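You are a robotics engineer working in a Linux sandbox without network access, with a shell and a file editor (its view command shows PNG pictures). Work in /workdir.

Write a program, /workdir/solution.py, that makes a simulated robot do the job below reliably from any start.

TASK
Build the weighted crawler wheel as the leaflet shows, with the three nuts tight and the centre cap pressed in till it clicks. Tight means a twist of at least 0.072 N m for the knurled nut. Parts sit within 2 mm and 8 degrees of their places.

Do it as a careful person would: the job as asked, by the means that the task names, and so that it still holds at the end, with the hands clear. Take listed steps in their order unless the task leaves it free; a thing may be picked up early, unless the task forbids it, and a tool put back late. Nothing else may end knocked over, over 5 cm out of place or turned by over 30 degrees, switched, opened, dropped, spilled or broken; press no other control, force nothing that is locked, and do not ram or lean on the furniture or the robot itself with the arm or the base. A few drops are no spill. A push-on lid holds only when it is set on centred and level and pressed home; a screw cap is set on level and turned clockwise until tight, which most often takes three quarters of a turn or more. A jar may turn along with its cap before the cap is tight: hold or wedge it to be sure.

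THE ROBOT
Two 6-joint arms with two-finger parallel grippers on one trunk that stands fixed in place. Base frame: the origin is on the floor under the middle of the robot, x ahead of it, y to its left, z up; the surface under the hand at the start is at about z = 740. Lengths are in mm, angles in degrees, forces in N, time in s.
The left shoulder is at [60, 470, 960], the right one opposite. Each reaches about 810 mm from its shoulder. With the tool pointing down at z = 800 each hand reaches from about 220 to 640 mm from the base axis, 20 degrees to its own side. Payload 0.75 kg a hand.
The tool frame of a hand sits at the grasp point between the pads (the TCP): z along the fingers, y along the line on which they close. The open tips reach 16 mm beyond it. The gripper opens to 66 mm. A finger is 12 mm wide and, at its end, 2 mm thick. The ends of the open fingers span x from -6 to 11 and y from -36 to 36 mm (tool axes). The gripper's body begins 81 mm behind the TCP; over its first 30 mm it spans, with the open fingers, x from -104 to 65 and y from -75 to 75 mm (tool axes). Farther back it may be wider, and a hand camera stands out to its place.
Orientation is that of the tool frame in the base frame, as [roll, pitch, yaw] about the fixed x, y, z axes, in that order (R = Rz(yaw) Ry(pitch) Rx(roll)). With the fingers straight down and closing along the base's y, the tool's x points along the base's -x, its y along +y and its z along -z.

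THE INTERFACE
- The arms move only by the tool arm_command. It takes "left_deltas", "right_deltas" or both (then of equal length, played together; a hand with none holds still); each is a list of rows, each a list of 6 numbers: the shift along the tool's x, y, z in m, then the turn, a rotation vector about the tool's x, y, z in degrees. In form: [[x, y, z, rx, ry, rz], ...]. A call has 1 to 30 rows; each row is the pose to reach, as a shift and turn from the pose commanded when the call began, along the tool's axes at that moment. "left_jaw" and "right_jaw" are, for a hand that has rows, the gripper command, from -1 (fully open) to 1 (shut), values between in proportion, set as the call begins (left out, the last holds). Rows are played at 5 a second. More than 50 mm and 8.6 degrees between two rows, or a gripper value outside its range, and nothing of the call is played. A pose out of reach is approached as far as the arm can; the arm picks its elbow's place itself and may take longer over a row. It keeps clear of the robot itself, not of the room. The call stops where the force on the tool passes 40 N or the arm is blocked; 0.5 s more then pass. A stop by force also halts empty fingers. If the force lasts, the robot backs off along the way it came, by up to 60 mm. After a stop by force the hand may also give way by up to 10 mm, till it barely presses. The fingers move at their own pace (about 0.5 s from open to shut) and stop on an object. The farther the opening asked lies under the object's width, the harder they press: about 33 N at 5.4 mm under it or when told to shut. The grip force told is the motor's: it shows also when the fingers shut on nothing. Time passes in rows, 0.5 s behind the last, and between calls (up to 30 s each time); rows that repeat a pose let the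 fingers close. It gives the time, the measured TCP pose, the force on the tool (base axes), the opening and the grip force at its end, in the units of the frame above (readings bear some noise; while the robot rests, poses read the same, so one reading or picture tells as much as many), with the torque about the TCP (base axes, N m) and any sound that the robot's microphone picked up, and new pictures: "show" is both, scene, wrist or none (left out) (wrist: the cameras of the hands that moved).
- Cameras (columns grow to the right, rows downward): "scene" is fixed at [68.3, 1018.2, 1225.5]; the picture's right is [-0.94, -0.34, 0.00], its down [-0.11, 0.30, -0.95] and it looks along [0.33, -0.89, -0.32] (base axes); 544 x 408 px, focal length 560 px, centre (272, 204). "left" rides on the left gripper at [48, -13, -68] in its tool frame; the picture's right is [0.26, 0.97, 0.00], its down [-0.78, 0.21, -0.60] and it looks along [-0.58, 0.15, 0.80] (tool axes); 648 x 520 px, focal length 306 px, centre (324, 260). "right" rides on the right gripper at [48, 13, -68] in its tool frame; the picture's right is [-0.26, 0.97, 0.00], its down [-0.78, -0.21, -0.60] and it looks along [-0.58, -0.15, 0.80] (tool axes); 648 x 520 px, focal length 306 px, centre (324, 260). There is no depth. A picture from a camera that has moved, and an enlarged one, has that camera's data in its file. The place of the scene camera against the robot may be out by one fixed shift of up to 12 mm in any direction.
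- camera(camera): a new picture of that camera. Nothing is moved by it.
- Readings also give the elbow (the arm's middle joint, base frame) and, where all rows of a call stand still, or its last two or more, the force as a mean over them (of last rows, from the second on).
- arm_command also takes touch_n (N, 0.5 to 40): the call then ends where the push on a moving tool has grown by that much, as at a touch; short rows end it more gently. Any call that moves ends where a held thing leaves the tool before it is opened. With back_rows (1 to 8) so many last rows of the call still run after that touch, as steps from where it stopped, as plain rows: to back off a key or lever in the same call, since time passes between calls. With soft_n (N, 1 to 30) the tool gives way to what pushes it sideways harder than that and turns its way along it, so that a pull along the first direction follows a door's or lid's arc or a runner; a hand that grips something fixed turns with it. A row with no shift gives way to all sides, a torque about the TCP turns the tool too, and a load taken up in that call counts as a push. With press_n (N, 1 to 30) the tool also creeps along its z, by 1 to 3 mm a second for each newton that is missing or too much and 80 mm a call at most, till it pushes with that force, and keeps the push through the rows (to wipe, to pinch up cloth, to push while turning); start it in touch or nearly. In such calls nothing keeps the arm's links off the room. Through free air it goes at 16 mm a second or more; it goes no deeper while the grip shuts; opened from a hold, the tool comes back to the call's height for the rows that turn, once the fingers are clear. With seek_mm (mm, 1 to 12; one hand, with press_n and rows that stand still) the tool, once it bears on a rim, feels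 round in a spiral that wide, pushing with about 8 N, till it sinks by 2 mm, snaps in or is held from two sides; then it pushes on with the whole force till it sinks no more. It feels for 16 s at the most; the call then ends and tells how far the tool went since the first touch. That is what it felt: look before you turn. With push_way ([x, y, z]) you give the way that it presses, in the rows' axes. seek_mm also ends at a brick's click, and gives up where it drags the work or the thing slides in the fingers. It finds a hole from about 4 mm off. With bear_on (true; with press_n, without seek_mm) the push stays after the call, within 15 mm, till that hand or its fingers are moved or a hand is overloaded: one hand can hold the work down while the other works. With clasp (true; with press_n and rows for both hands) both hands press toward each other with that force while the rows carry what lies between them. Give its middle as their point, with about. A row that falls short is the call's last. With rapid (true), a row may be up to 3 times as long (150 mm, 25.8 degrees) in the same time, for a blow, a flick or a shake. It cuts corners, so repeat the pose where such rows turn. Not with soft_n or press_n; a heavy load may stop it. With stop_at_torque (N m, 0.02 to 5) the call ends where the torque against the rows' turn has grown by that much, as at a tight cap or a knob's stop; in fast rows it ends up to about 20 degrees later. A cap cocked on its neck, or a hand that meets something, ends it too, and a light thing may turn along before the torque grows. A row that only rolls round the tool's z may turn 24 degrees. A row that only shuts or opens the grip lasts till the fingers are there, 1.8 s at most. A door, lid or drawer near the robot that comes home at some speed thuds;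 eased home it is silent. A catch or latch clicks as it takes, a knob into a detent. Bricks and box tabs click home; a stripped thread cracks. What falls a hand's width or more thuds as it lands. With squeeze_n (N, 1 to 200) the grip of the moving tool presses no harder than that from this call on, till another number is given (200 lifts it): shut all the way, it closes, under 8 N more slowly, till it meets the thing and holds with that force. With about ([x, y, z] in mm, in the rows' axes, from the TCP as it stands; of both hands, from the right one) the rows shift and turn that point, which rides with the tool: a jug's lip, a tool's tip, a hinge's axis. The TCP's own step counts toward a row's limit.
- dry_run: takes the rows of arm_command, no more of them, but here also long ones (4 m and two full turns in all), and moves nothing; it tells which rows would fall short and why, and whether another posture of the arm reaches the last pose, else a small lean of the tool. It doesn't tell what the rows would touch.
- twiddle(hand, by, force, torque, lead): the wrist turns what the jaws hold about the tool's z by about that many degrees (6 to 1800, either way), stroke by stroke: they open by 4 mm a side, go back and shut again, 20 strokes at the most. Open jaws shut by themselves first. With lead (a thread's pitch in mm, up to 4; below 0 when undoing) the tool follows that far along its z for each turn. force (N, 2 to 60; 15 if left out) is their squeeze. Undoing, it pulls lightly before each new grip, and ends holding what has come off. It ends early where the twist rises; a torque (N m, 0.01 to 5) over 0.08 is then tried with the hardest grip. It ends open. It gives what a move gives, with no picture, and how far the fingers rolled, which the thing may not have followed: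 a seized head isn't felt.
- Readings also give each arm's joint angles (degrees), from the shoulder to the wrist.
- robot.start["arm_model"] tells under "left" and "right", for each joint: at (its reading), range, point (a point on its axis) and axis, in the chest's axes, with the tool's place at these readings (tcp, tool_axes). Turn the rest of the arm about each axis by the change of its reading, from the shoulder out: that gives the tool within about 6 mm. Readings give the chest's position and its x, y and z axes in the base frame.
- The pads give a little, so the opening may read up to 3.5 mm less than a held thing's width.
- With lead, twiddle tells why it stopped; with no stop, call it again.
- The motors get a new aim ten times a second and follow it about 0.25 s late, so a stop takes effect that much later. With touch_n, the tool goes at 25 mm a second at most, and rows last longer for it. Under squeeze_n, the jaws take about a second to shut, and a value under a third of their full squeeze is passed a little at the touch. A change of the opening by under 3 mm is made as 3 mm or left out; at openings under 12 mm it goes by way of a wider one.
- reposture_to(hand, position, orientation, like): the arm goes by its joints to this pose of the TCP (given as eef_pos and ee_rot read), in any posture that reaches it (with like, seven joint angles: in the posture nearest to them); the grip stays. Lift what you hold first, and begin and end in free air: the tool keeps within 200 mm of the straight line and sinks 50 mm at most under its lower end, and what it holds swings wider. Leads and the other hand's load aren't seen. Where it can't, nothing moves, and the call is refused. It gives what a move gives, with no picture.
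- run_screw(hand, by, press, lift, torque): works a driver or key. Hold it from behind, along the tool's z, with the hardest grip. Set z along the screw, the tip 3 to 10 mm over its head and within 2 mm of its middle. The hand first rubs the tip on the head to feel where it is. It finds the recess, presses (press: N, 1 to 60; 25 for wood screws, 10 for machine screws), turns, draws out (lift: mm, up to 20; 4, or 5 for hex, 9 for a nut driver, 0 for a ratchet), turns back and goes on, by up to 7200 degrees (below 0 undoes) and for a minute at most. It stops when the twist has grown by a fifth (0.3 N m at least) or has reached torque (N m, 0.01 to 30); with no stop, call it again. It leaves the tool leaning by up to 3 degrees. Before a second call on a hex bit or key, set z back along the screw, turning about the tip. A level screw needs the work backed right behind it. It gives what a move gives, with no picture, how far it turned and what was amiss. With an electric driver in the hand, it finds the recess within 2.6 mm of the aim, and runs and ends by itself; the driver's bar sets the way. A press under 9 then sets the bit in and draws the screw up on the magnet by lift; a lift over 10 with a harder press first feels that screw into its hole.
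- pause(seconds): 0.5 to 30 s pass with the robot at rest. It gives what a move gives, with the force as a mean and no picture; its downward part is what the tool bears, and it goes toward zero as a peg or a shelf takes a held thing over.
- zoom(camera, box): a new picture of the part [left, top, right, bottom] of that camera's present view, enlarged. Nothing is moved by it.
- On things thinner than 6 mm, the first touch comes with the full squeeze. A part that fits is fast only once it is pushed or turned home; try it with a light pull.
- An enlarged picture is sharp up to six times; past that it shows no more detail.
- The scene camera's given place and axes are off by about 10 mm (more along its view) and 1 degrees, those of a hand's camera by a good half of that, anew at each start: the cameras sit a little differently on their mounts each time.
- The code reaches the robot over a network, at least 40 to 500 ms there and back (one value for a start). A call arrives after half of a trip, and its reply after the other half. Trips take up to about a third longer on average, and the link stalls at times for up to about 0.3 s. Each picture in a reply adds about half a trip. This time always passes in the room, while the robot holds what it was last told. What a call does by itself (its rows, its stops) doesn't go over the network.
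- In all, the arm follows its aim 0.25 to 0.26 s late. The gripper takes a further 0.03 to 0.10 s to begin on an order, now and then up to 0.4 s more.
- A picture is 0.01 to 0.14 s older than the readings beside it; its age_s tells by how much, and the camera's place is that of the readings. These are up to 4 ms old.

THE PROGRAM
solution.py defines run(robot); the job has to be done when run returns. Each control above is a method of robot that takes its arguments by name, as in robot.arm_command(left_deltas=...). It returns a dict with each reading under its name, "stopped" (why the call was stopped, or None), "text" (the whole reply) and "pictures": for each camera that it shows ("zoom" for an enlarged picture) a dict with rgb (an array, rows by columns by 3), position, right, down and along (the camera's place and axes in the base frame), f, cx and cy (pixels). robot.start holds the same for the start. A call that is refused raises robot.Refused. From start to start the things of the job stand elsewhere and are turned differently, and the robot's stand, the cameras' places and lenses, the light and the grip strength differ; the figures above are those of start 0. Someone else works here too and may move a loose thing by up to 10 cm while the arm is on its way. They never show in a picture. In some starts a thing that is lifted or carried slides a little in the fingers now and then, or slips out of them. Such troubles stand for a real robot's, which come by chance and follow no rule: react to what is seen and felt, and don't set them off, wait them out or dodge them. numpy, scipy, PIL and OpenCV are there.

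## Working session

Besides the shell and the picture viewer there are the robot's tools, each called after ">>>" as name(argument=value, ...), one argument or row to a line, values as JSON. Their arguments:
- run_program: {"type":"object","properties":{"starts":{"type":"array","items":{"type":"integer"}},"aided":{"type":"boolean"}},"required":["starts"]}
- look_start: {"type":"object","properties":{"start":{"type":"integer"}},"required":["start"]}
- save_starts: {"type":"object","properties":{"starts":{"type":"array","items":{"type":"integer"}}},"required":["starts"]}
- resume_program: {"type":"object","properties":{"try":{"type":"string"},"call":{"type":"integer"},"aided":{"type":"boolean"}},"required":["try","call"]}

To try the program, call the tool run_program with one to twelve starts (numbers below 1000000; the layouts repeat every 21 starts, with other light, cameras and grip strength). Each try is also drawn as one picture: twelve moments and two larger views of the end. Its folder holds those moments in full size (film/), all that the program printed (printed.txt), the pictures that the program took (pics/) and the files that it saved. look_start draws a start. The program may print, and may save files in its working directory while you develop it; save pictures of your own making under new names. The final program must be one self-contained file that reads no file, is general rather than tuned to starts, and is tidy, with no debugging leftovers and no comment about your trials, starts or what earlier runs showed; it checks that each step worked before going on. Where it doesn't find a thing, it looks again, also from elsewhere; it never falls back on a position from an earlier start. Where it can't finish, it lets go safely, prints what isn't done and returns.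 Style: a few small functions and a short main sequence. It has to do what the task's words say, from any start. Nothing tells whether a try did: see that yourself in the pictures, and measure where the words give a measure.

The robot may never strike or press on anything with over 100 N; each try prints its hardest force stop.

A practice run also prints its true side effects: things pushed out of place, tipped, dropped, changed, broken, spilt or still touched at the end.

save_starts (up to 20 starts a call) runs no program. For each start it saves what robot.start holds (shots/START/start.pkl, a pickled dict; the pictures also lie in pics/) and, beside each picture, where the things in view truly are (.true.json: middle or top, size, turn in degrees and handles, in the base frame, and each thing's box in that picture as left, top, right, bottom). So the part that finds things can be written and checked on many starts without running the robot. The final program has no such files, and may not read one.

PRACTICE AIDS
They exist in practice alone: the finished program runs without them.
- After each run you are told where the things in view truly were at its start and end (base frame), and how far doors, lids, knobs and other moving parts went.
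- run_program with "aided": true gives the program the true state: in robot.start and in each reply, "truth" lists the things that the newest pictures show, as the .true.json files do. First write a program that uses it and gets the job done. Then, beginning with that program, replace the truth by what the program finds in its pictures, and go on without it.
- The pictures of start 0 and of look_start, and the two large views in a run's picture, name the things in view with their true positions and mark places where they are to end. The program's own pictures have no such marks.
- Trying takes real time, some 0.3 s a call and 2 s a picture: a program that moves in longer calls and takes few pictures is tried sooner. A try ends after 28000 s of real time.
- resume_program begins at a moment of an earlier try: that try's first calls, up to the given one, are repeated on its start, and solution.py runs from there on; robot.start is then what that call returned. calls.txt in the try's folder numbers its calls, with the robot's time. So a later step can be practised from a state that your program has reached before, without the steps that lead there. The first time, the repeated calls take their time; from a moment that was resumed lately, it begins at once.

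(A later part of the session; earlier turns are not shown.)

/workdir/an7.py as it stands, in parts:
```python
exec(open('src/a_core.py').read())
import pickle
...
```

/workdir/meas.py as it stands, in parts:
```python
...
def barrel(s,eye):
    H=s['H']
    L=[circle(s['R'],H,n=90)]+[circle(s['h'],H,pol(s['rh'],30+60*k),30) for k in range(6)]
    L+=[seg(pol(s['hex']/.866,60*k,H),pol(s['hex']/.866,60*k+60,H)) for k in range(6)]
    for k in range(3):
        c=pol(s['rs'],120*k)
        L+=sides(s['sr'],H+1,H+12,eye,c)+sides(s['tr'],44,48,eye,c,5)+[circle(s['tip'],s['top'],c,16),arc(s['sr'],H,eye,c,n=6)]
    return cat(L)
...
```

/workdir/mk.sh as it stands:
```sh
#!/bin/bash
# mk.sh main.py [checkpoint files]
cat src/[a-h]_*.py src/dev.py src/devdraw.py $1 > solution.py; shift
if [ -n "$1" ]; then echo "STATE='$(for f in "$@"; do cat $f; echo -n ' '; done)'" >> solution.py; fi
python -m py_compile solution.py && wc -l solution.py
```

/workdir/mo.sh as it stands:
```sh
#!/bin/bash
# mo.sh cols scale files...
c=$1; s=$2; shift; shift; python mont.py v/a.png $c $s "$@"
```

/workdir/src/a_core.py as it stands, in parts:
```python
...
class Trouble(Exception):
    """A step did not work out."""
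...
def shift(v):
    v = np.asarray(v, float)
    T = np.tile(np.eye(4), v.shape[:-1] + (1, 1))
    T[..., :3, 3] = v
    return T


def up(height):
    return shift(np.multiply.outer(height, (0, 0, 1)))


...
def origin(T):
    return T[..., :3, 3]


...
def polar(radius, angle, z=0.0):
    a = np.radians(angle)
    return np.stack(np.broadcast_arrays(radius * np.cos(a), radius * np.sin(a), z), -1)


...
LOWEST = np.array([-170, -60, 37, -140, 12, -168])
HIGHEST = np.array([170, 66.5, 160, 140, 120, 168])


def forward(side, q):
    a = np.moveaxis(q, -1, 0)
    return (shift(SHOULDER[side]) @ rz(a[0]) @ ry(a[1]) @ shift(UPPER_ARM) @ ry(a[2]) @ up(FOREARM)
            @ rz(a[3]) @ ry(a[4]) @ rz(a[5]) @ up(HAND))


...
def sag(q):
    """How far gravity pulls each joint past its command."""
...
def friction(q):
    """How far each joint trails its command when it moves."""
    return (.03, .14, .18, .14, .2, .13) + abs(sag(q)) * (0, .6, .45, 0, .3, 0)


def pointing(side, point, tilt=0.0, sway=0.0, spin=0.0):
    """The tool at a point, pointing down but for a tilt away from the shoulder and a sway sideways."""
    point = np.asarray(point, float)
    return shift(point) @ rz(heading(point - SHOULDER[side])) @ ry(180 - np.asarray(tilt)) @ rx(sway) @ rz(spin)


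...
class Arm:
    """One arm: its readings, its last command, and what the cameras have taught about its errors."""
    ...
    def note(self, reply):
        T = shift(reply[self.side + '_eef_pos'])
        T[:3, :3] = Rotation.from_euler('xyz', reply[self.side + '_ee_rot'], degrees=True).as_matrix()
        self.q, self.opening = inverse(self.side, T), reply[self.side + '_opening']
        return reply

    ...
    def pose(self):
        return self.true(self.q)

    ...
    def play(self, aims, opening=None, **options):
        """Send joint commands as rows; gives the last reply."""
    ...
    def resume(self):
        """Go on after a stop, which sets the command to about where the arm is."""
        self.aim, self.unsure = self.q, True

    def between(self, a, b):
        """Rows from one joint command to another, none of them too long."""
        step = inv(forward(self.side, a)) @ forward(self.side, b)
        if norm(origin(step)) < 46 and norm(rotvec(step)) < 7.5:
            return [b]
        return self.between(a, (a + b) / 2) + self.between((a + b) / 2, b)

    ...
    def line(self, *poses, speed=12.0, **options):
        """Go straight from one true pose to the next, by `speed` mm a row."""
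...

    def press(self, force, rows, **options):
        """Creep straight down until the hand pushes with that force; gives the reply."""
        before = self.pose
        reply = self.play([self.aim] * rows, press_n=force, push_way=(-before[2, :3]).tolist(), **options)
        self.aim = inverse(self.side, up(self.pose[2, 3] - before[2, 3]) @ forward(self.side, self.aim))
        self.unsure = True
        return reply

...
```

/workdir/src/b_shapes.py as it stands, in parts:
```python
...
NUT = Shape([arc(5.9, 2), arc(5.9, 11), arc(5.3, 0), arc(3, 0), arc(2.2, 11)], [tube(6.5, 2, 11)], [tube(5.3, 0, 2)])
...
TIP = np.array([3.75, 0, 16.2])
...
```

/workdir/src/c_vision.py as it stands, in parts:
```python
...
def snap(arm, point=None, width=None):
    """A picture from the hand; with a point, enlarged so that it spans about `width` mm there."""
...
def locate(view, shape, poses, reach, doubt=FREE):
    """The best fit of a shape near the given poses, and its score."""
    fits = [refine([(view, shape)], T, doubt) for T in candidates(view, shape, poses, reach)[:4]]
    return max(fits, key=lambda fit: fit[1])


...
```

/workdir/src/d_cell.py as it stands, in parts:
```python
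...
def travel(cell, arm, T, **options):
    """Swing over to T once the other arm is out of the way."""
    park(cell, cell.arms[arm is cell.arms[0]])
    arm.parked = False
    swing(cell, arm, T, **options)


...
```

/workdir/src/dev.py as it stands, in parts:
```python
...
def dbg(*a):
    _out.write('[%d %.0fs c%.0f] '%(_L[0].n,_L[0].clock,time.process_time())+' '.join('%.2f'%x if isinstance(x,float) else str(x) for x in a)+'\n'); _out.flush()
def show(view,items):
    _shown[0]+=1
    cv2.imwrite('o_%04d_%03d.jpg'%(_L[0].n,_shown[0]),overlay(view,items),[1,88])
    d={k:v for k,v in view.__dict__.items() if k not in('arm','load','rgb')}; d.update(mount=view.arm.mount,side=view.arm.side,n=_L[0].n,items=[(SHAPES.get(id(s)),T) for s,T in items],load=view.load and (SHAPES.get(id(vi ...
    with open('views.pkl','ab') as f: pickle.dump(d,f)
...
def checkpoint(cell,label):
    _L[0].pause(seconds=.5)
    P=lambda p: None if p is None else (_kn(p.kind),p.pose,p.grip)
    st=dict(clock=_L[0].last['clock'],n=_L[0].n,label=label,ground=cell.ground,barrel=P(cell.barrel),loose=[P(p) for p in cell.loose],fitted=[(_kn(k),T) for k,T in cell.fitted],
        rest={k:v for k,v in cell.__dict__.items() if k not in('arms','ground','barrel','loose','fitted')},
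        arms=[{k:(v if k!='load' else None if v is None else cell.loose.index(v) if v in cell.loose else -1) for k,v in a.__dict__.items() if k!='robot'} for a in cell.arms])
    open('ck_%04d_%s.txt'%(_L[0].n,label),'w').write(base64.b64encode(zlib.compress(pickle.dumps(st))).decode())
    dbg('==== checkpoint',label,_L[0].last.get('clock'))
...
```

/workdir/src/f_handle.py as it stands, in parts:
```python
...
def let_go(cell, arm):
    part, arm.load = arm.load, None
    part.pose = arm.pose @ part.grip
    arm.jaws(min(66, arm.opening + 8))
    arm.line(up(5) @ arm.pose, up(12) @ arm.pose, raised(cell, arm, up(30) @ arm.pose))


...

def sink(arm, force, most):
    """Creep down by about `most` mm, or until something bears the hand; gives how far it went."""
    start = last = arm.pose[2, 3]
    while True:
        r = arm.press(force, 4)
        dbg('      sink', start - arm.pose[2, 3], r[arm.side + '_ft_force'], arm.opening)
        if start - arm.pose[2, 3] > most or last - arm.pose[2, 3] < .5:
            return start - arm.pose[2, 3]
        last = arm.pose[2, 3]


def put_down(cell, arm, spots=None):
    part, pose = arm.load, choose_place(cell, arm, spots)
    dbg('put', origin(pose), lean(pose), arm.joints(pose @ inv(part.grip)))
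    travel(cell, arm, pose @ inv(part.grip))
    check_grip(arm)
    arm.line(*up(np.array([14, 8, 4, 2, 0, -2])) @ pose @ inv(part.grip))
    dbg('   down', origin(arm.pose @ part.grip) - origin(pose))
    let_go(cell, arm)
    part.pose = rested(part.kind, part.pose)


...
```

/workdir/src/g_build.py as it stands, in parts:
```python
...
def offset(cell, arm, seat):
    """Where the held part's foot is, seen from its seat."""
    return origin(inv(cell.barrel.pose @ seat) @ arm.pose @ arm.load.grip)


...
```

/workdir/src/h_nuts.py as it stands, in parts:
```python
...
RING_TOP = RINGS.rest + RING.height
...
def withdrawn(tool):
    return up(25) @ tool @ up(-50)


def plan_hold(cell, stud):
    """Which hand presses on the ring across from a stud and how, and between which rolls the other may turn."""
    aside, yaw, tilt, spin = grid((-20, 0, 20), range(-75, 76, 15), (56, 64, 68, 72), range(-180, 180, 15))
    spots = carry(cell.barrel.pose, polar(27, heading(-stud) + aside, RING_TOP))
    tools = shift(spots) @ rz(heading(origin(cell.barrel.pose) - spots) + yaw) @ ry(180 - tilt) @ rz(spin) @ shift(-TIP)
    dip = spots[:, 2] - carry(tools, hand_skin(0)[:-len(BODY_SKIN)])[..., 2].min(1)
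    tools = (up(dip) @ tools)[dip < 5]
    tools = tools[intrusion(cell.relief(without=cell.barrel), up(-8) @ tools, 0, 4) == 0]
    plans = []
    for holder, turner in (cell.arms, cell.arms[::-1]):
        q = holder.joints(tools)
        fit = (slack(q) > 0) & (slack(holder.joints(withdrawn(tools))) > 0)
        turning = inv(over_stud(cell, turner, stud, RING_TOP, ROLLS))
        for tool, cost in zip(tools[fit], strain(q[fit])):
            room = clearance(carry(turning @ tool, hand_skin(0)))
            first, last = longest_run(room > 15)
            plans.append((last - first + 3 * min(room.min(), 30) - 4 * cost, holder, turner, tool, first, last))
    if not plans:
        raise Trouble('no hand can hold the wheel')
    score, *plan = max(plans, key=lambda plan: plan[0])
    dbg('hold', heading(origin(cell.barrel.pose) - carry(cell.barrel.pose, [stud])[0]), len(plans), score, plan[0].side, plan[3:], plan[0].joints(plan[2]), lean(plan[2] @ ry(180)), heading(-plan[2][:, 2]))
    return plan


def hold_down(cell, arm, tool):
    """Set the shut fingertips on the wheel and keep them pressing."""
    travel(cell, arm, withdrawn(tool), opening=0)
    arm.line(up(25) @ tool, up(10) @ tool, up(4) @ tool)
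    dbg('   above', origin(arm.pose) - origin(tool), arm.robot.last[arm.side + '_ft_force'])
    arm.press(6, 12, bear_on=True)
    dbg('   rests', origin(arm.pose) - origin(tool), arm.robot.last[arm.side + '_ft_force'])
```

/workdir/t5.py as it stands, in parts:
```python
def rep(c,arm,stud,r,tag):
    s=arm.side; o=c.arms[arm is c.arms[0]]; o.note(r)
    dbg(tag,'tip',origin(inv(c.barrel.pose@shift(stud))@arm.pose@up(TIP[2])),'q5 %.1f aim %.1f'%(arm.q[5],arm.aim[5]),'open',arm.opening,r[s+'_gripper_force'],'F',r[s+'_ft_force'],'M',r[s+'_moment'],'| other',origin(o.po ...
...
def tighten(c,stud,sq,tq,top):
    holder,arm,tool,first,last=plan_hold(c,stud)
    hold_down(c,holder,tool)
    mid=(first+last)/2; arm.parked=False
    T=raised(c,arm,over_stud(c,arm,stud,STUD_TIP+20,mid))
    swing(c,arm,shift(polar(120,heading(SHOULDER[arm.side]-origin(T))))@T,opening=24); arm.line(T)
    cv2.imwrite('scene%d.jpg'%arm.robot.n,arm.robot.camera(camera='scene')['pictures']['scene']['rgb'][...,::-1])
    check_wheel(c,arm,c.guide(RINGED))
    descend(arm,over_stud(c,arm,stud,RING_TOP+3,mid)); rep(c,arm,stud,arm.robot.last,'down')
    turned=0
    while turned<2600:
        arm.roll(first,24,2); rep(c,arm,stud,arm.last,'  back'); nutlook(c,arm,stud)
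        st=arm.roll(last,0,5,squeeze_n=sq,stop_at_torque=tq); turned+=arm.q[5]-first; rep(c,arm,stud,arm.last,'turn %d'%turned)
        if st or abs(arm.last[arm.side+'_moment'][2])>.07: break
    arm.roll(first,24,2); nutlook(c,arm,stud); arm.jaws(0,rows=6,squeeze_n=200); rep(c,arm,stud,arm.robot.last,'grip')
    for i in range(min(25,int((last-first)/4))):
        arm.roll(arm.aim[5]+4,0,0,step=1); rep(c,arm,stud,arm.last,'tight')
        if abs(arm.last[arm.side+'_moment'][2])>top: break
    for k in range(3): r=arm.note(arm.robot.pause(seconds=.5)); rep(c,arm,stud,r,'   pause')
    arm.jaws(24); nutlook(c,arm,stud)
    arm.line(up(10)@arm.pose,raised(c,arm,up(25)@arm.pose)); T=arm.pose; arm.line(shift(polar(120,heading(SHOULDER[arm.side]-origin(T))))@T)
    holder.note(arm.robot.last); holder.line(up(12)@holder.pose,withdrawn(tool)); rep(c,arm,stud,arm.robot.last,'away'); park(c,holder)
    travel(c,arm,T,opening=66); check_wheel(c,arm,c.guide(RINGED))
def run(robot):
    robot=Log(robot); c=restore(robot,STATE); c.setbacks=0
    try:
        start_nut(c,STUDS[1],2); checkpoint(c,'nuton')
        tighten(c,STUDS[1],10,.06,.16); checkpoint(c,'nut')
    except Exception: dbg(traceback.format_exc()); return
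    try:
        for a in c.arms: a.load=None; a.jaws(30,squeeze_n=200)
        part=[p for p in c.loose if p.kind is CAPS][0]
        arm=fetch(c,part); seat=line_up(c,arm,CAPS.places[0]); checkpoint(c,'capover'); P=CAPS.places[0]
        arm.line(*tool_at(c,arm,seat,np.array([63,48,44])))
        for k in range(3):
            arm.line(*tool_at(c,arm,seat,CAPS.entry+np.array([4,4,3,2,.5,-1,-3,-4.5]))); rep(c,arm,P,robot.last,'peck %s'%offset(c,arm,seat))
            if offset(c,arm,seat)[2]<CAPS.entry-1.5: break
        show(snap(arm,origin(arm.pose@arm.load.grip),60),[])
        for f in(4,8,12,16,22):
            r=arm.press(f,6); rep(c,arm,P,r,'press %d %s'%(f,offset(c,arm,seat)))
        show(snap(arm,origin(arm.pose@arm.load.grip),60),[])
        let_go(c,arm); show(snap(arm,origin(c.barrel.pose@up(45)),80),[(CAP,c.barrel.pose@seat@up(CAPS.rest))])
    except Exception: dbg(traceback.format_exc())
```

>>> resume_program(
  try="018_start21",
  call=309,
  aided=true,
)

```text
start 21: the program ran to its end; ended at 845 s after 127 calls; force stops 0; side effects: bl cap is still touched; bl nut1 is still touched; picture: runs/021_start21/film.png
truly, at the start (base frame, mm): wheel barrel middle [568.0, -83.0, 765.0], turned -81.0 degrees; brass slug middle [506.0, 118.0, 762.0], turned -89.0 degrees; brass slug middle [533.0, -192.0, 755.0], turned 91.0 degrees; brass slug middle [550.0, 63.0, 762.0], turned 147.0 degrees; brass slug middle [514.0, -154.0, 755.0], turned 52.0 degrees; brass slug middle [584.0, 31.0, 762.0], turned 30.0 degrees; brass slug middle [477.0, -70.0, 755.0], turned -99.0 degrees; hex hub middle [600.0, 144.0, 760.0], turned 173.0 degrees; spoked face middle [466.0, 282.0, 747.0], turned -108.0 degrees; crawler tyre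 middle [590.0, -288.0, 768.0], turned -86.0 degrees; bead ring middle [464.0, -288.0, 757.0], turned -92.0 degrees; knurled nut middle [436.0, -503.0, 745.0], turned 152.0 degrees; knurled nut middle [316.0, -277.0, 745.0], turned 169.0 degrees; knurled nut middle [279.0, -330.0, 745.0], turned -46.0 degrees; centre cap middle [437.0, -445.0, 755.0], turned 78.0 degrees; wheel tyre board middle [530.0, -345.0, 747.0], turned -92.0 degrees
truly, at the end (base frame, mm): wheel barrel middle [344.0, 18.0, 765.0], turned -56.0 degrees; brass slug middle [334.0, 32.0, 759.0], turned -19.0 degrees; brass slug middle [533.0, -192.0, 755.0], turned 91.0 degrees; brass slug middle [550.0, 63.0, 762.0], turned 147.0 degrees; brass slug middle [514.0, -154.0, 755.0], turned 52.0 degrees; brass slug middle [584.0, 31.0, 762.0], turned 30.0 degrees; hex hub middle [344.0, 17.0, 757.0], turned 124.0 degrees; spoked face middle [344.0, 17.0, 773.0], turned -176.0 degrees; crawler tyre middle [344.0, 17.0, 762.0], turned 9.0 degrees; bead ring middle [344.0, 17.0, 783.0], turned -56.0 degrees; knurled nut middle [323.0, 28.0, 793.0], turned 60.0 degrees; knurled nut middle [279.0, -330.0, 745.0], turned -46.0 degrees; centre cap middle [345.0, 17.0, 785.0], turned 166.0 degrees; wheel weight board middle [536.0, 108.0, 747.0], turned -89.0 degrees; yellow phase lead middle [603.0, 407.0, 750.0]; blue phase lead middle [604.0, 317.0, 750.0]
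```

```bash
cd /workdir; cat runs/021_start21/dbg.txt | cut -c1-230 | tail -n +6
```

```text
[319 602s c2]    grip 0.81 11.80 [ 1.64 -0.01 19.21] [ 0.97 -0.06 -0.67] [ 0.36  0.87 -0.01]
[320 602s c2]    wheel 90 0.76 [-1.79  2.2   0.13] [ 1.48  0.56 -0.51]
[321 605s c2]    over [ 1.12  0.24 55.02]
[322 608s c2]    peck [ 0.26 -0.1  49.83] [-4.1, -4.4, 0.9]
[322 608s c2] on tip [-1.72  0.25 52.86] q5 -147.5 aim -147.4 open 11.00 33.10 F [-4.1, -4.4, 0.9] M [-0.1, -0.02, -0.03] | other [341.61 399.35 950.93] [0.3, 0.6, 0.3]
[323 610s c2] turn tip [-1.18  0.25 52.77] q5 -27.6 aim -27.4 open 11.80 11.60 F [-3.4, -6.0, -0.4] M [-0.16, 0.18, -0.01] | other [341.61 399.35 950.93] [0.8, 0.0, -0.4]
[325 612s c2]       look 0.60 0.66 wheel [-0.8  -0.29 -0.15] [0.04 0.13 0.62] nut [ 0.23  0.35 48.96]
[325 612s c2]       truth [('wheel', [335.0, 4.0, 765.0], -62.0, 0), ('knurl', [315.0, 16.0, 795.0], -158.0, 0)]
[329 618s c2]    wheel 90 0.79 [-0.76 -0.54  0.1 ] [-0.27  0.35  0.44]
[330 619s c2] ==== checkpoint nuton 619.40
[330 619s c3] hold -31.85 520 337.58 right [np.int64(-160), np.int64(160)] [  35.     59.46   72.32   73.99   81.19 -132.83] 72.00 -51.51
[332 627s c3]    above [ 0.04 -0.21  4.73] [-3.7, -1.4, -0.9]
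[333 630s c3]    rests [5.17 4.7  0.43] [-7.6, -5.3, 14.3]
[337 637s c3]    wheel 90 0.88 [-1.29 -0.22  0.37] [ 0.18  0.08 -0.4 ]
[338 640s c3]       descend [0.87 0.82 0.44]
[338 640s c3] down tip [ 1.23  0.16 49.03] q5 -2.0 aim -1.9 open 23.90 0.20 F [-4.0, 8.2, -1.6] M [-0.26, -0.27, -0.03] | other [365.39 -21.41 799.74] [-2.9, -2.3, 11.8]
[339 643s c3]   back tip [ 0.75 -0.55 49.43] q5 -159.6 aim -160.0 open 23.90 0.00 F [-1.7, 4.1, -1.9] M [-0.26, -0.21, -0.02] | other [365.49 -21.31 799.74] [-2.7, -1.8, 11.1]
[340 643s c3]       look 0.68 0.72 wheel [ 1.03  0.18 -0.53] [ 0.18 -0.1   0.36] nut [-0.03  0.77 48.76]
[340 643s c3]       truth [('wheel', [335.0, 4.0, 765.0], -62.0, 0), ('knurl', [315.0, 16.0, 795.0], -158.0, 0)]
[341 650s c3] turn 319 tip [ 0.75 -0.56 49.52] q5 159.3 aim 160.0 open 11.80 8.90 F [0.8, -0.8, 0.5] M [-0.06, 0.14, 0.0] | other [365.49 -21.41 799.74] [-1.6, -1.3, 10.9]
[342 654s c3]   back tip [ 0.77 -1.03 49.72] q5 -159.6 aim -160.0 open 23.60 0.00 F [-2.8, 5.7, -1.1] M [-0.22, -0.12, 0.01] | other [365.49 -21.41 799.74] [-0.6, -1.0, 11.0]
[343 654s c3]       look 0.62 0.95 wheel [ 1.28 -0.   -0.19] [ 0.32 -0.03  0.75] nut [ 0.36  0.87 48.74]
[343 654s c3]       truth [('wheel', [335.0, 4.0, 765.0], -62.0, 0), ('knurl', [315.0, 16.0, 795.0], -110.0, 0)]
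[344 661s c3] turn 638 tip [ 1.57 -1.02 49.72] q5 159.6 aim 160.0 open 11.80 9.40 F [0.9, -0.6, 0.2] M [0.1, 0.21, 0.04] | other [365.59 -21.31 799.74] [0.0, -0.5, 10.4]
[345 666s c3]   back tip [ 1.14 -1.41 49.61] q5 -159.7 aim -160.0 open 23.60 0.00 F [5.7, -10.0, -0.4] M [0.23, 0.22, 0.07] | other [365.59 -21.31 799.64] [0.1, -0.3, 9.7]
[346 666s c3]       look 0.60 0.83 wheel [ 1.01  0.05 -0.22] [0.27 0.46 0.67] nut [ 0.5   1.05 48.23]
[346 666s c3]       truth [('wheel', [335.0, 4.0, 765.0], -63.0, 0), ('knurl', [316.0, 17.0, 794.0], -64.0, 0)]
[347 672s c3] turn 958 tip [ 2.31 -0.83 49.53] q5 159.6 aim 160.0 open 11.40 10.60 F [0.4, 0.4, -0.6] M [-0.02, -0.02, 0.03] | other [365.69 -21.22 799.74] [1.3, 1.2, 10.2]
[348 676s c3]   back tip [ 0.96 -1.54 49.81] q5 -159.6 aim -160.0 open 23.60 0.00 F [2.0, -3.8, -0.5] M [0.01, 0.15, 0.05] | other [365.69 -21.22 799.64] [-0.3, 0.4, 10.8]
[349 676s c3]       look 0.61 0.84 wheel [ 1.    0.88 -0.15] [ 0.26  0.17 -0.85] nut [ 0.45  0.62 48.03]
[349 676s c3]       truth [('wheel', [335.0, 5.0, 765.0], -64.0, 0), ('knurl', [316.0, 18.0, 794.0], -19.0, 0)]
[350 683s c3] turn 1277 tip [ 2.83 -0.03 49.63] q5 159.4 aim 160.0 open 11.40 11.30 F [-3.9, 7.9, 0.0] M [0.0, -0.07, -0.07] | other [364.88 -22.33 795.03] [-8.8, -7.9, 14.2]
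[351 688s c3]   back tip [ 1.08 -1.08 50.52] q5 -159.8 aim -160.0 open 24.30 0.00 F [-1.4, 3.9, -0.7] M [-0.12, -0.13, -0.03] | other [364.98 -22.12 795.03] [0.7, -0.6, 7.5]
[352 688s c3]       look 0.58 0.81 wheel [ 0.03  2.16 -0.69] [ 0.32 -0.45 -0.22] nut [ 0.88  1.09 48.44]
[352 688s c3]       truth [('wheel', [333.0, 7.0, 766.0], -65.0, 0), ('knurl', [314.0, 20.0, 793.0], 31.0, 0)]
[353 692s c3]    # arm_command stopped in row 8 (left hand): the held thing left the tool; the commanded pose is now the measured one ['stopped in row 8 (left hand): the held thing left the tool; the commanded pose is now the meas
[354 693s c3] turn 1334 tip [-5.4  -2.48 51.18] q5 -103.7 aim -103.9 open 0.00 8.30 F [-0.3, -1.2, -0.5] M [-0.06, -0.03, 0.06] | other [365.99 -22.22 794.83] [-4.6, -4.3, 10.8]
[356 695s c3]       look 0.43 0.82 wheel [ 0.83  1.16 -1.63] [-0.22 -0.33  0.98] nut [ 3.52  2.16 50.58]
[356 695s c3]       truth [('wheel', [335.0, 8.0, 766.0], -68.0, 1), ('knurl', [317.0, 22.0, 794.0], 56.0, 1)]
[357 698s c3] grip tip [ 0.73 -3.59 53.1 ] q5 -159.8 aim -160.0 open 0.00 25.60 F [4.0, -6.3, -5.2] M [-0.11, -0.18, -0.03] | other [363.48 -20.41 794.93] [0.2, -0.4, 10.1]
[358 700s c3] tight tip [ 1.04 -3.75 53.5 ] q5 -156.4 aim -156.0 open 0.00 25.70 F [7.0, -11.3, -4.4] M [0.25, 0.22, 0.07] | other [363.58 -20.42 794.93] [-1.7, -2.1, 12.2]
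[359 701s c3] tight tip [ 1.03 -3.74 53.8 ] q5 -152.5 aim -152.0 open 0.00 25.80 F [1.7, -2.8, -5.4] M [-0.36, -0.08, 0.05] | other [363.68 -20.42 794.93] [-2.0, -1.7, 11.5]
[360 703s c3] tight tip [ 0.9  -3.55 54.2 ] q5 -148.5 aim -148.0 open 0.00 25.60 F [2.1, -2.5, -4.7] M [-0.36, -0.06, 0.1] | other [363.78 -20.42 794.83] [-1.5, -1.9, 11.1]
[361 705s c3] tight tip [ 0.22 -4.38 55.  ] q5 -144.3 aim -144.0 open 0.00 26.20 F [0.1, -0.9, -4.0] M [-0.22, -0.27, 0.0] | other [363.88 -20.42 794.83] [-3.0, -1.1, 11.3]
[362 706s c3] tight tip [ 0.55 -4.44 55.4 ] q5 -140.5 aim -140.0 open 0.00 25.80 F [1.3, -2.4, -4.0] M [-0.25, -0.07, 0.05] | other [363.98 -20.41 794.83] [-2.0, -1.4, 11.5]
[363 708s c3] tight tip [ 0.57 -4.45 55.79] q5 -136.4 aim -136.0 open 0.00 25.60 F [1.5, -3.1, -3.7] M [-0.14, 0.05, 0.04] | other [363.88 -20.32 794.83] [-2.8, -1.8, 11.1]
[364 710s c3] tight tip [ 0.67 -4.51 56.09] q5 -132.5 aim -132.0 open 0.00 26.20 F [1.9, -3.0, -3.4] M [-0.14, 0.05, 0.07] | other [363.88 -20.32 794.73] [-1.3, -0.7, 11.5]
[365 711s c3] tight tip [-0.01 -4.64 56.19] q5 -128.2 aim -128.0 open 0.00 26.10 F [5.6, -9.3, -3.7] M [0.13, -0.05, -0.03] | other [363.98 -20.32 794.73] [-1.7, -0.8, 11.1]
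[366 713s c3] tight tip [ 0.38 -4.83 56.39] q5 -124.1 aim -124.0 open 0.00 25.50 F [6.0, -10.9, -2.0] M [0.28, 0.27, 0.1] | other [363.98 -20.43 794.73] [-1.0, -0.8, 11.0]
[367 715s c3] tight tip [ 0.48 -4.91 56.48] q5 -120.7 aim -120.0 open 0.00 25.50 F [6.5, -12.1, -2.1] M [0.24, 0.24, 0.05] | other [364.08 -20.43 794.73] [-1.0, -1.2, 11.2]
[368 716s c3] tight tip [ 0.41 -5.01 56.58] q5 -116.4 aim -116.0 open 0.00 25.40 F [5.7, -10.3, -2.4] M [0.26, 0.22, 0.06] | other [364.18 -20.43 794.73] [-0.6, -0.5, 10.3]
[369 718s c3] tight tip [ 0.66 -4.28 57.09] q5 -112.6 aim -112.0 open 0.00 25.80 F [2.2, -3.5, -2.3] M [0.04, 0.17, 0.06] | other [364.18 -20.43 794.73] [-1.4, -0.4, 11.0]
[370 720s c3] tight tip [-0.01 -4.43 57.28] q5 -108.2 aim -108.0 open 0.00 26.60 F [0.3, -1.5, -3.0] M [0.03, -0.09, -0.04] | other [364.28 -20.42 794.73] [-0.5, -0.6, 10.3]
[371 722s c3] tight tip [-0.12 -4.62 57.28] q5 -104.2 aim -104.0 open 0.00 26.10 F [0.9, -2.0, -1.6] M [0.21, -0.02, -0.04] | other [364.28 -20.42 794.73] [0.0, -0.5, 10.8]
[372 723s c3] tight tip [ 0.32 -4.5  57.48] q5 -100.0 aim -100.0 open 0.00 25.50 F [1.3, -3.0, -2.0] M [0.2, 0.23, 0.06] | other [364.28 -20.43 794.63] [-0.3, -0.4, 10.4]
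[373 725s c3] tight tip [-0.22 -4.83 57.67] q5 -96.0 aim -96.0 open 0.00 26.20 F [4.4, -11.0, -0.9] M [0.32, 0.13, -0.02] | other [364.38 -20.42 794.63] [-1.6, -1.1, 11.8]
[374 727s c3] tight tip [ 0.48 -4.19 57.79] q5 -92.3 aim -92.0 open 0.00 26.00 F [1.1, -2.1, -1.1] M [0.23, 0.06, 0.0] | other [364.38 -20.42 794.63] [-0.5, -0.8, 9.9]
[375 729s c3] tight tip [ 0.71 -4.44 58.08] q5 -88.4 aim -88.0 open 0.00 26.20 F [3.3, -4.0, -2.2] M [0.24, 0.28, 0.06] | other [364.88 -20.42 794.63] [-0.9, -1.0, 11.4]
[376 730s c3] tight tip [-0.17 -4.95 58.48] q5 -84.1 aim -84.0 open 0.00 25.30 F [-3.6, 6.9, -1.8] M [-0.28, -0.3, 0.0] | other [364.88 -20.42 794.63] [-0.9, -0.5, 10.4]
[377 732s c3] tight tip [ 0.37 -4.88 58.68] q5 -80.4 aim -80.0 open 0.00 26.10 F [-0.2, 1.9, -1.4] M [-0.19, 0.0, 0.05] | other [364.98 -20.52 794.63] [-0.9, 0.7, 10.0]
[378 734s c3] tight tip [-0.1  -4.85 58.88] q5 -76.2 aim -76.0 open 0.00 26.20 F [-3.4, 6.5, -2.3] M [-0.26, -0.29, -0.01] | other [364.98 -20.52 794.63] [-0.4, -1.0, 10.7]
[379 735s c4] tight tip [ 0.14 -4.74 59.19] q5 -72.2 aim -72.0 open 0.00 25.60 F [-4.2, 6.3, -2.7] M [-0.28, -0.25, -0.04] | other [365.09 -20.52 794.63] [-0.2, -0.3, 10.5]
[380 737s c4] tight tip [-0.11 -5.32 59.38] q5 -68.0 aim -68.0 open 0.00 25.70 F [4.7, -8.1, -1.2] M [0.32, 0.07, 0.01] | other [365.09 -20.52 794.63] [-0.5, -0.5, 10.4]
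[381 739s c4] tight tip [ 0.28 -5.54 59.48] q5 -64.3 aim -64.0 open 0.00 25.50 F [2.4, -3.0, -2.3] M [-0.08, 0.07, 0.08] | other [365.09 -20.52 794.63] [0.7, -0.6, 10.6]
[382 740s c4] tight tip [ 0.53 -5.29 59.68] q5 -60.4 aim -60.0 open 0.00 25.60 F [-3.1, 4.9, -1.3] M [-0.31, -0.03, 0.05] | other [365.19 -20.52 794.64] [-0.4, -0.5, 10.0]
[383 742s c4]    pause tip [ 0.66 -5.47 59.78] q5 -60.4 aim -60.0 open 0.00 25.80 F [-2.6, 4.1, -1.6] M [-0.31, -0.04, 0.08] | other [365.19 -20.52 794.64] [0.1, -0.3, 10.2]
[384 743s c4]    pause tip [ 0.7  -5.61 59.88] q5 -60.4 aim -60.0 open 0.00 25.50 F [-1.1, 4.1, -1.6] M [-0.21, -0.04, 0.03] | other [365.19 -20.62 794.63] [0.2, -0.1, 10.5]
[385 744s c4]    pause tip [ 0.64 -5.72 59.98] q5 -60.3 aim -60.0 open 0.00 26.40 F [-1.7, 3.6, -1.5] M [-0.24, -0.04, 0.04] | other [365.29 -20.61 794.64] [0.1, 0.1, 9.9]
[387 746s c4]       look 0.29 0.48 wheel [ 0.28  1.1  -0.39] [ 0.22 -0.1   1.97] nut [-1.34  3.39 45.28]
[387 746s c4]       truth [('wheel', [333.0, 10.0, 766.0], -68.0, 2), ('knurl', [316.0, 23.0, 795.0], 55.0, 2)]
[390 754s c4] away tip [ -4.09 106.21 101.46] q5 -59.7 aim -59.9 open 23.90 0.10 F [1.4, -5.8, -0.9] M [0.28, 0.06, -0.02] | other [388.8  -62.72 817.22] [-6.9, -2.5, -0.3]
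[396 765s c4]    wheel 90 0.84 [ 2.88  2.   -0.19] [ -0.44   0.16 -10.12]
[397 767s c4] ==== checkpoint nut 766.90
[399 770s c4] grip for centre cap right -34.52 direct True tilt 0.00 [  4.13  26.62 112.77  -0.25  41.21   2.64]
[402 777s c4]    observe centre cap right 0.83 [ 431.17 -434.34  754.39] [-5.92  6.82 10.39] 89.91
[402 777s c4] grip for centre cap right 76.84 direct False tilt 44.91 [-8.02 53.57 75.36 20.62 92.26 21.41]
[404 782s c4]    observe centre cap right 0.90 [ 431.23 -434.04  754.01] [ 0.06  0.31 -0.38] 89.95
[404 782s c5] grip for centre cap right 74.94 direct False tilt 44.95 [-8.01 53.64 75.33 20.68 92.24 21.45]
[406 786s c5]       descend [0.63 0.34 0.83]
[407 788s c5]    shut 14.40
[408 791s c5] put [ 470. -135.  740.] 0.00 [ 54.72  60.06  59.56 -44.23  80.27 120.02]
[410 795s c5]    grip 0.90 14.40 [16.67 -0.07 25.06] [ 0.65 -0.09 -0.12] [ 0.05 -0.15 -0.08]
[411 799s c5]    down [ 1.09  2.61 -0.21]
[413 803s c5] grip for centre cap right -32.13 direct True tilt 0.00 [39.09 50.28 66.79 -0.25 63.59 13.35]
[415 808s c5]    observe centre cap right 0.82 [ 470.62 -133.26  739.93] [-0.42 -0.83  0.14] 0.16
[415 808s c5] grip for centre cap right -35.47 direct True tilt 0.00 [39.09 50.12 67.09 -0.25 63.46  7.56]
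[417 812s c5]       descend [-1.65 -0.7  -1.83]
[418 814s c5]       descend [ 0.39  0.56 -0.23]
[419 816s c5]    shut 14.40
[422 824s c6]    grip 0.88 14.40 [ 5.82  0.07 28.6 ] [ 0.54  0.13 -0.96] [ 0.07 -0.15 -0.  ]
[423 824s c6]    wheel 90 0.86 [ 1.76 -0.21 -0.54] [-0.75 -1.02 -0.53]
[424 826s c6] ==== checkpoint capover 825.50
[426 830s c6] peck [ 0.25 -0.28 36.18] tip [ 3.33  4.79 48.62] q5 -18.3 aim -18.3 open 14.40 33.10 F [5.9, 11.2, -0.6] M [-0.2, 0.21, 0.02] | other [342.09 400.33 950.82] [1.1, -0.2, 0.8]
[428 833s c6] press 4 [ 4.28  0.76 35.46] tip [ 6.13  7.56 47.99] q5 -18.2 aim -18.3 open 14.40 33.60 F [-0.8, -0.9, 10.6] M [-0.27, 0.23, 0.0] | other [342.09 400.33 950.82] [0.3, -0.6, -0.6]
[429 835s c6]    # arm_command None ['heard: snap']
[429 835s c6] press 8 [ 4.89  0.7  34.65] tip [ 6.65  7.78 47.2 ] q5 -18.2 aim -18.3 open 14.40 33.10 F [1.0, 0.5, 13.2] M [-0.25, 0.28, 0.01] | other [342.09 400.33 950.82] [1.0, 0.2, 0.2]
[430 836s c6] press 12 [ 6.26  1.19 34.45] tip [ 7.54  8.84 47.03] q5 -18.2 aim -18.3 open 14.40 33.30 F [-4.4, -9.3, 14.5] M [-0.06, 0.06, 0.03] | other [342.09 400.33 950.92] [0.6, -0.2, -0.6]
[431 838s c6] press 16 [ 7.07  1.67 32.85] tip [ 7.99  9.62 45.45] q5 -18.2 aim -18.3 open 14.40 33.20 F [-5.2, -8.6, 18.5] M [-0.33, 0.27, 0.02] | other [342.09 400.33 950.92] [0.3, -0.2, -0.9]
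[432 840s c6] press 22 [10.12  1.98 31.84] tip [10.37 11.29 44.5 ] q5 -18.0 aim -18.3 open 14.40 32.30 F [-2.3, -6.1, 22.5] M [-0.33, 0.36, 0.0] | other [342.09 400.33 950.92] [1.0, -0.4, -0.2]
```

```bash
cd /workdir
python - <<'E'
s=open('src/a_core.py').read()
i=s.index('    def press(self'); 
s=s[:i]+'''    def bear(self, force):
        """Push straight down with the fingertips, by bending each joint's spring by its share of the load."""
        tips = forward(self.side, self.q + np.vstack([np.zeros(6), .01 * np.eye(6)])) @ shift(TIP)
        torque = force * np.degrees(tips[0, 2, 3] - tips[1:, 2, 3]) / 10
        aim = self.q - sag(self.q) + np.degrees(torque / STIFFNESS) + friction(self.q) * np.clip(torque / .3, -1, 1)
        return self.play([*np.linspace(self.aim, aim, 7)[1:], aim, aim])

    def roll(self, to, opening, wait, step=23.5, **options):
        """Turn the last joint alone, after `wait` rows for the fingers; tells whether a twist stopped it."""
        aim, angle = self.aim, to - self.aim[5]
        angles = [0] * wait + list(np.linspace(0, angle, 2 + int(abs(angle) / step))[1:])
        options.update({self.side + '_deltas': [[0, 0, 0, 0, 0, a] for a in angles], self.side + '_jaw': 1 - opening / 33})
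        reply = self.note(self.robot.arm_command(**options))
        self.aim, self.last = np.r_[aim[:5], to], reply
        if reply['stopped']:
            self.resume()
            self.play(self.between(self.aim, np.r_[aim[:5], self.q[5]]))
        return 'torque' in (reply['stopped'] or '')
'''
s=s.replace("HIGHEST = np.array([170, 66.5, 160, 140, 120, 168])","HIGHEST = np.array([170, 66.5, 160, 140, 120, 168])\nSTIFFNESS = np.array([43, 265, 227, 10.4, 37.1, 10.4])  # N m a radian")
open('src/a_core.py','w').write(s)
s=open('src/f_handle.py').read()
i=s.index('def sink('); j=s.index('def put_down')
s=s[:i]+s[j:]
open('src/f_handle.py','w').write(s)
s=open('src/h_nuts.py').read()
s=s.replace("polar(27, heading","polar(24, heading")
i=s.index('def hold_down')
s=s[:i]+'''def hold_down(cell, arm, tool):
    """Set the shut fingertips on the wheel and keep them pressing."""
    travel(cell, arm, withdrawn(tool), opening=0)
    arm.line(*up(np.array([25, 10, 5, 2, 0, -2])) @ tool)
    dbg('   above', origin(arm.pose) - origin(tool), arm.robot.last[arm.side + '_ft_force'])
    for force in (4, 12):
        arm.bear(force)
        dbg('   rests', origin(arm.pose @ shift(TIP)) - origin(tool @ shift(TIP)), arm.robot.last[arm.side + '_ft_force'])


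def find_nut(arm, nut):
    """Measure a nut on its stud between the open fingers."""
    view = snap(arm, origin(nut @ up(5)), 50)
    T, score = locate(view, NUT, [nut], 6, np.array([5, 5, .5, .5, .5, 1]))
    dbg('      nut', score, origin(T) - origin(nut), origin(inv(arm.pose) @ T)); show(view, [(NUT, T)])
    if score < .45:
        raise Trouble('the nut is not on its stud')
    return shift(origin(T))


def centre_on(arm, nut, roll, tip):
    """Open the fingers round a nut, with the last joint at `roll` and their tips at a height; gives the nut's pose."""
    arm.roll(roll, 24, 2)
    for _ in range(3):
        nut = find_nut(arm, nut)
        tool = pointing(arm.side, (*origin(nut)[:2], tip + TIP[2]), spin=roll) @ shift((-1.5, 0, 0))
        miss = origin(arm.pose @ up(12)) - origin(tool @ up(12))
        dbg('      miss', miss)
        if norm(miss) < 1.6:
            break
        arm.line(up(2) @ tool, tool)
        if norm(origin(arm.pose @ up(12)) - origin(tool @ up(12))) < 1.6:
            break
    return nut
'''
open('src/h_nuts.py','w').write(s)

s=open('t5.py').read()
i=s.index("    turned=0"); j=s.index("    arm.line(up(10)@arm.pose,raised")
s=s[:i]+'''    turned=0; nut=c.barrel.pose@shift(stud)@up(49); tip=c.barrel.pose[2,3]+RING_TOP+2.5
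    def tr(): dbg('      truth',[(t['name'][:5],t['centre'],t['yaw'],t['tilt']) for t in arm.robot.truth or [] if t['name'] in('knurled nut','wheel barrel') and abs(t['centre'][1])<80])
    while turned<3600:
        nut=centre_on(arm,nut,first,tip); tr()
        st=arm.roll(last,0,4,stop_at_torque=tq); turned+=arm.q[5]-first; rep(c,arm,stud,arm.last,'turn %d'%turned)
        nut=up(-.6*(arm.q[5]-first)/360)@nut
        if st: break
    checkpoint(c,'seat')
    for t in (.08,.12,.16,.22,.3,.4):
        nut=centre_on(arm,nut,first,tip); tr()
        st=arm.roll(first+72,0,4,step=3,stop_at_torque=t); rep(c,arm,stud,arm.last,'tight %s %s %d'%(t,st,arm.q[5]-first))
        if 'heard' in arm.last['text'] or not st: break
    nut=centre_on(arm,nut,first,tip); tr()
'''+s[j:]
s=s.replace("""        for f in(4,8,12,16,22):
            r=arm.press(f,6); rep(c,arm,P,r,'press %d %s'%(f,offset(c,arm,seat)))""","""        for f in(4,7,10,14,18,22):
            r=arm.bear(f); rep(c,arm,P,r,'press %d %s'%(f,offset(c,arm,seat)))
            if 'snap' in r['text']: break""").replace("let_go(c,arm); show(snap(arm,origin(c.barrel.pose@up(45))","arm.line(arm.pose); let_go(c,arm); show(snap(arm,origin(c.barrel.pose@up(45))")
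open('t5.py','w').write(s)
E
./mk.sh t5.py runs/018_start21/ck_0309_ring.txt; ./mo.sh 3 0.7 runs/021_start21/o_0337* runs/021_start21/o_0343* runs/021_start21/o_0352* runs/021_start21/o_0356* runs/021_start21/o_0427* runs/021_start21/o_0433*
```

```text
1302 solution.py
```

View /workdir/v/a.png

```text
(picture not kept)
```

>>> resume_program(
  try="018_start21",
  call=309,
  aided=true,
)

```text
start 21: the program ran to its end; ended at 633 s after 25 calls; force stops 1, the hardest at 40 N; side effects: bl tyre is still touched; picture: runs/022_start21/film.png
truly, at the start (base frame, mm): wheel barrel middle [568.0, -83.0, 765.0], turned -81.0 degrees; brass slug middle [506.0, 118.0, 762.0], turned -89.0 degrees; brass slug middle [533.0, -192.0, 755.0], turned 91.0 degrees; brass slug middle [550.0, 63.0, 762.0], turned 147.0 degrees; brass slug middle [514.0, -154.0, 755.0], turned 52.0 degrees; brass slug middle [584.0, 31.0, 762.0], turned 30.0 degrees; brass slug middle [477.0, -70.0, 755.0], turned -99.0 degrees; hex hub middle [600.0, 144.0, 760.0], turned 173.0 degrees; spoked face middle [466.0, 282.0, 747.0], turned -108.0 degrees; crawler tyre middle [590.0, -288.0, 768.0], turned -86.0 degrees; bead ring middle [464.0, -288.0, 757.0], turned -92.0 degrees; knurled nut middle [436.0, -503.0, 745.0], turned 152.0 degrees; knurled nut middle [316.0, -277.0, 745.0], turned 169.0 degrees; knurled nut middle [279.0, -330.0, 745.0], turned -46.0 degrees; centre cap middle [437.0, -445.0, 755.0], turned 78.0 degrees; wheel tyre board middle [530.0, -345.0, 747.0], turned -92.0 degrees
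truly, at the end (base frame, mm): wheel barrel middle [334.0, 4.0, 765.0], turned -67.0 degrees; brass slug middle [328.0, 20.0, 759.0], turned -31.0 degrees; brass slug middle [533.0, -192.0, 755.0], turned 91.0 degrees; brass slug middle [550.0, 63.0, 762.0], turned 147.0 degrees; brass slug middle [514.0, -154.0, 755.0], turned 52.0 degrees; brass slug middle [584.0, 31.0, 762.0], turned 30.0 degrees; brass slug middle [345.0, 18.0, 759.0], turned -162.0 degrees; hex hub middle [335.0, 3.0, 757.0], turned 113.0 degrees; spoked face middle [335.0, 3.0, 773.0], turned 173.0 degrees; crawler tyre middle [335.0, 3.0, 763.0], turned -2.0 degrees; bead ring middle [334.0, 4.0, 784.0], turned -67.0 degrees; knurled nut middle [316.0, 17.0, 795.0], turned -157.0 degrees; knurled nut middle [279.0, -330.0, 745.0], turned -46.0 degrees; wheel weight board middle [536.0, 108.0, 747.0], turned -89.0 degrees; yellow phase lead middle [603.0, 407.0, 750.0]; blue phase lead middle [604.0, 317.0, 750.0]
```

```bash
cd /workdir; cat runs/022_start21/dbg.txt | cut -c1-200 | tail -n +9
```

```text
[322 608s c2]    peck [ 0.58 -0.02 50.62] [-2.8, -6.4, 1.3]
[322 608s c2] on tip [-0.7   0.38 52.86] q5 -147.3 aim -147.4 open 11.00 32.80 F [-2.8, -6.4, 1.3] M [0.02, -0.01, 0.03] | other [341.61 399.35 950.93] [-0.2, 0.3, -0.8]
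[323 611s c2] turn tip [-0.02 -0.31 52.74] q5 -27.7 aim -27.4 open 11.40 11.50 F [-5.5, -11.2, -0.8] M [0.28, 0.02, 0.0] | other [341.61 399.35 950.93] [0.2, -0.1, 0.0]
[325 613s c2]       look 0.41 0.66 wheel [-0.12 -0.77 -0.58] [-0.33  0.16 -1.56] nut [ 1.17  1.   49.37]
[325 613s c2]       truth [('wheel', [335.0, 3.0, 765.0], -67.0, 0), ('knurl', [316.0, 17.0, 795.0], -157.0, 0)]
[329 618s c2]    wheel 90 0.74 [-1.03 -1.36  0.22] [ 0.01  1.07 -6.75]
[330 620s c2] ==== checkpoint nuton 619.90
[330 620s c2] hold -37.81 523 67.77 right [np.int64(-60), np.int64(0)] [  35.23   55.85   80.7    79.16   75.74 -136.55] 72.00 -57.53
[332 628s c3]    above [1.71 1.21 0.3 ] [7.7, 4.6, -1.6]
[333 631s c3]    rests [ 0.76 -0.51  0.33] [1.2, 1.0, 13.1]
[334 633s c3]    # arm_command stopped in row 7 (right hand): the force on the tool passed its limit at 40 N (the readings are from after the stop); the commanded pose is now the measured one ['stops 
[334 633s c3] Traceback (most recent call last):
  File "solution.py", line 1285, in run
    tighten(c,STUDS[1],10,.06,.16); checkpoint(c,'nut')
    ~~~~~~~^^^^^^^^^^^^^^^^^^^^^^^
  File "solution.py", line 1258, in tighten
    hold_down(c,holder,tool)
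    ~~~~~~~~~^^^^^^^^^^^^^^^
  File "solution.py", line 1152, in hold_down
    arm.bear(force)
    ~~~~~~~~^^^^^^^
  File "solution.py", line 247, in bear
    return self.play([*np.linspace(self.aim, aim, 7)[1:], aim, aim])
           ~~~~~~~~~^^^^^^^^^^^^^^^^^^^^^^^^^^^^^^^^^^^^^^^^^^^^^^^^
  File "solution.py", line 208, in play
    raise Trouble(f"the {self.side} arm was stopped ({reply['stopped'] or 'out of reach'})")
<run_path>.Trouble: the right arm was stopped (stopped in row 7 (right hand): the force on the tool passed its limit at 40 N (the readings are from after the stop); the commanded pose is now the measu
```

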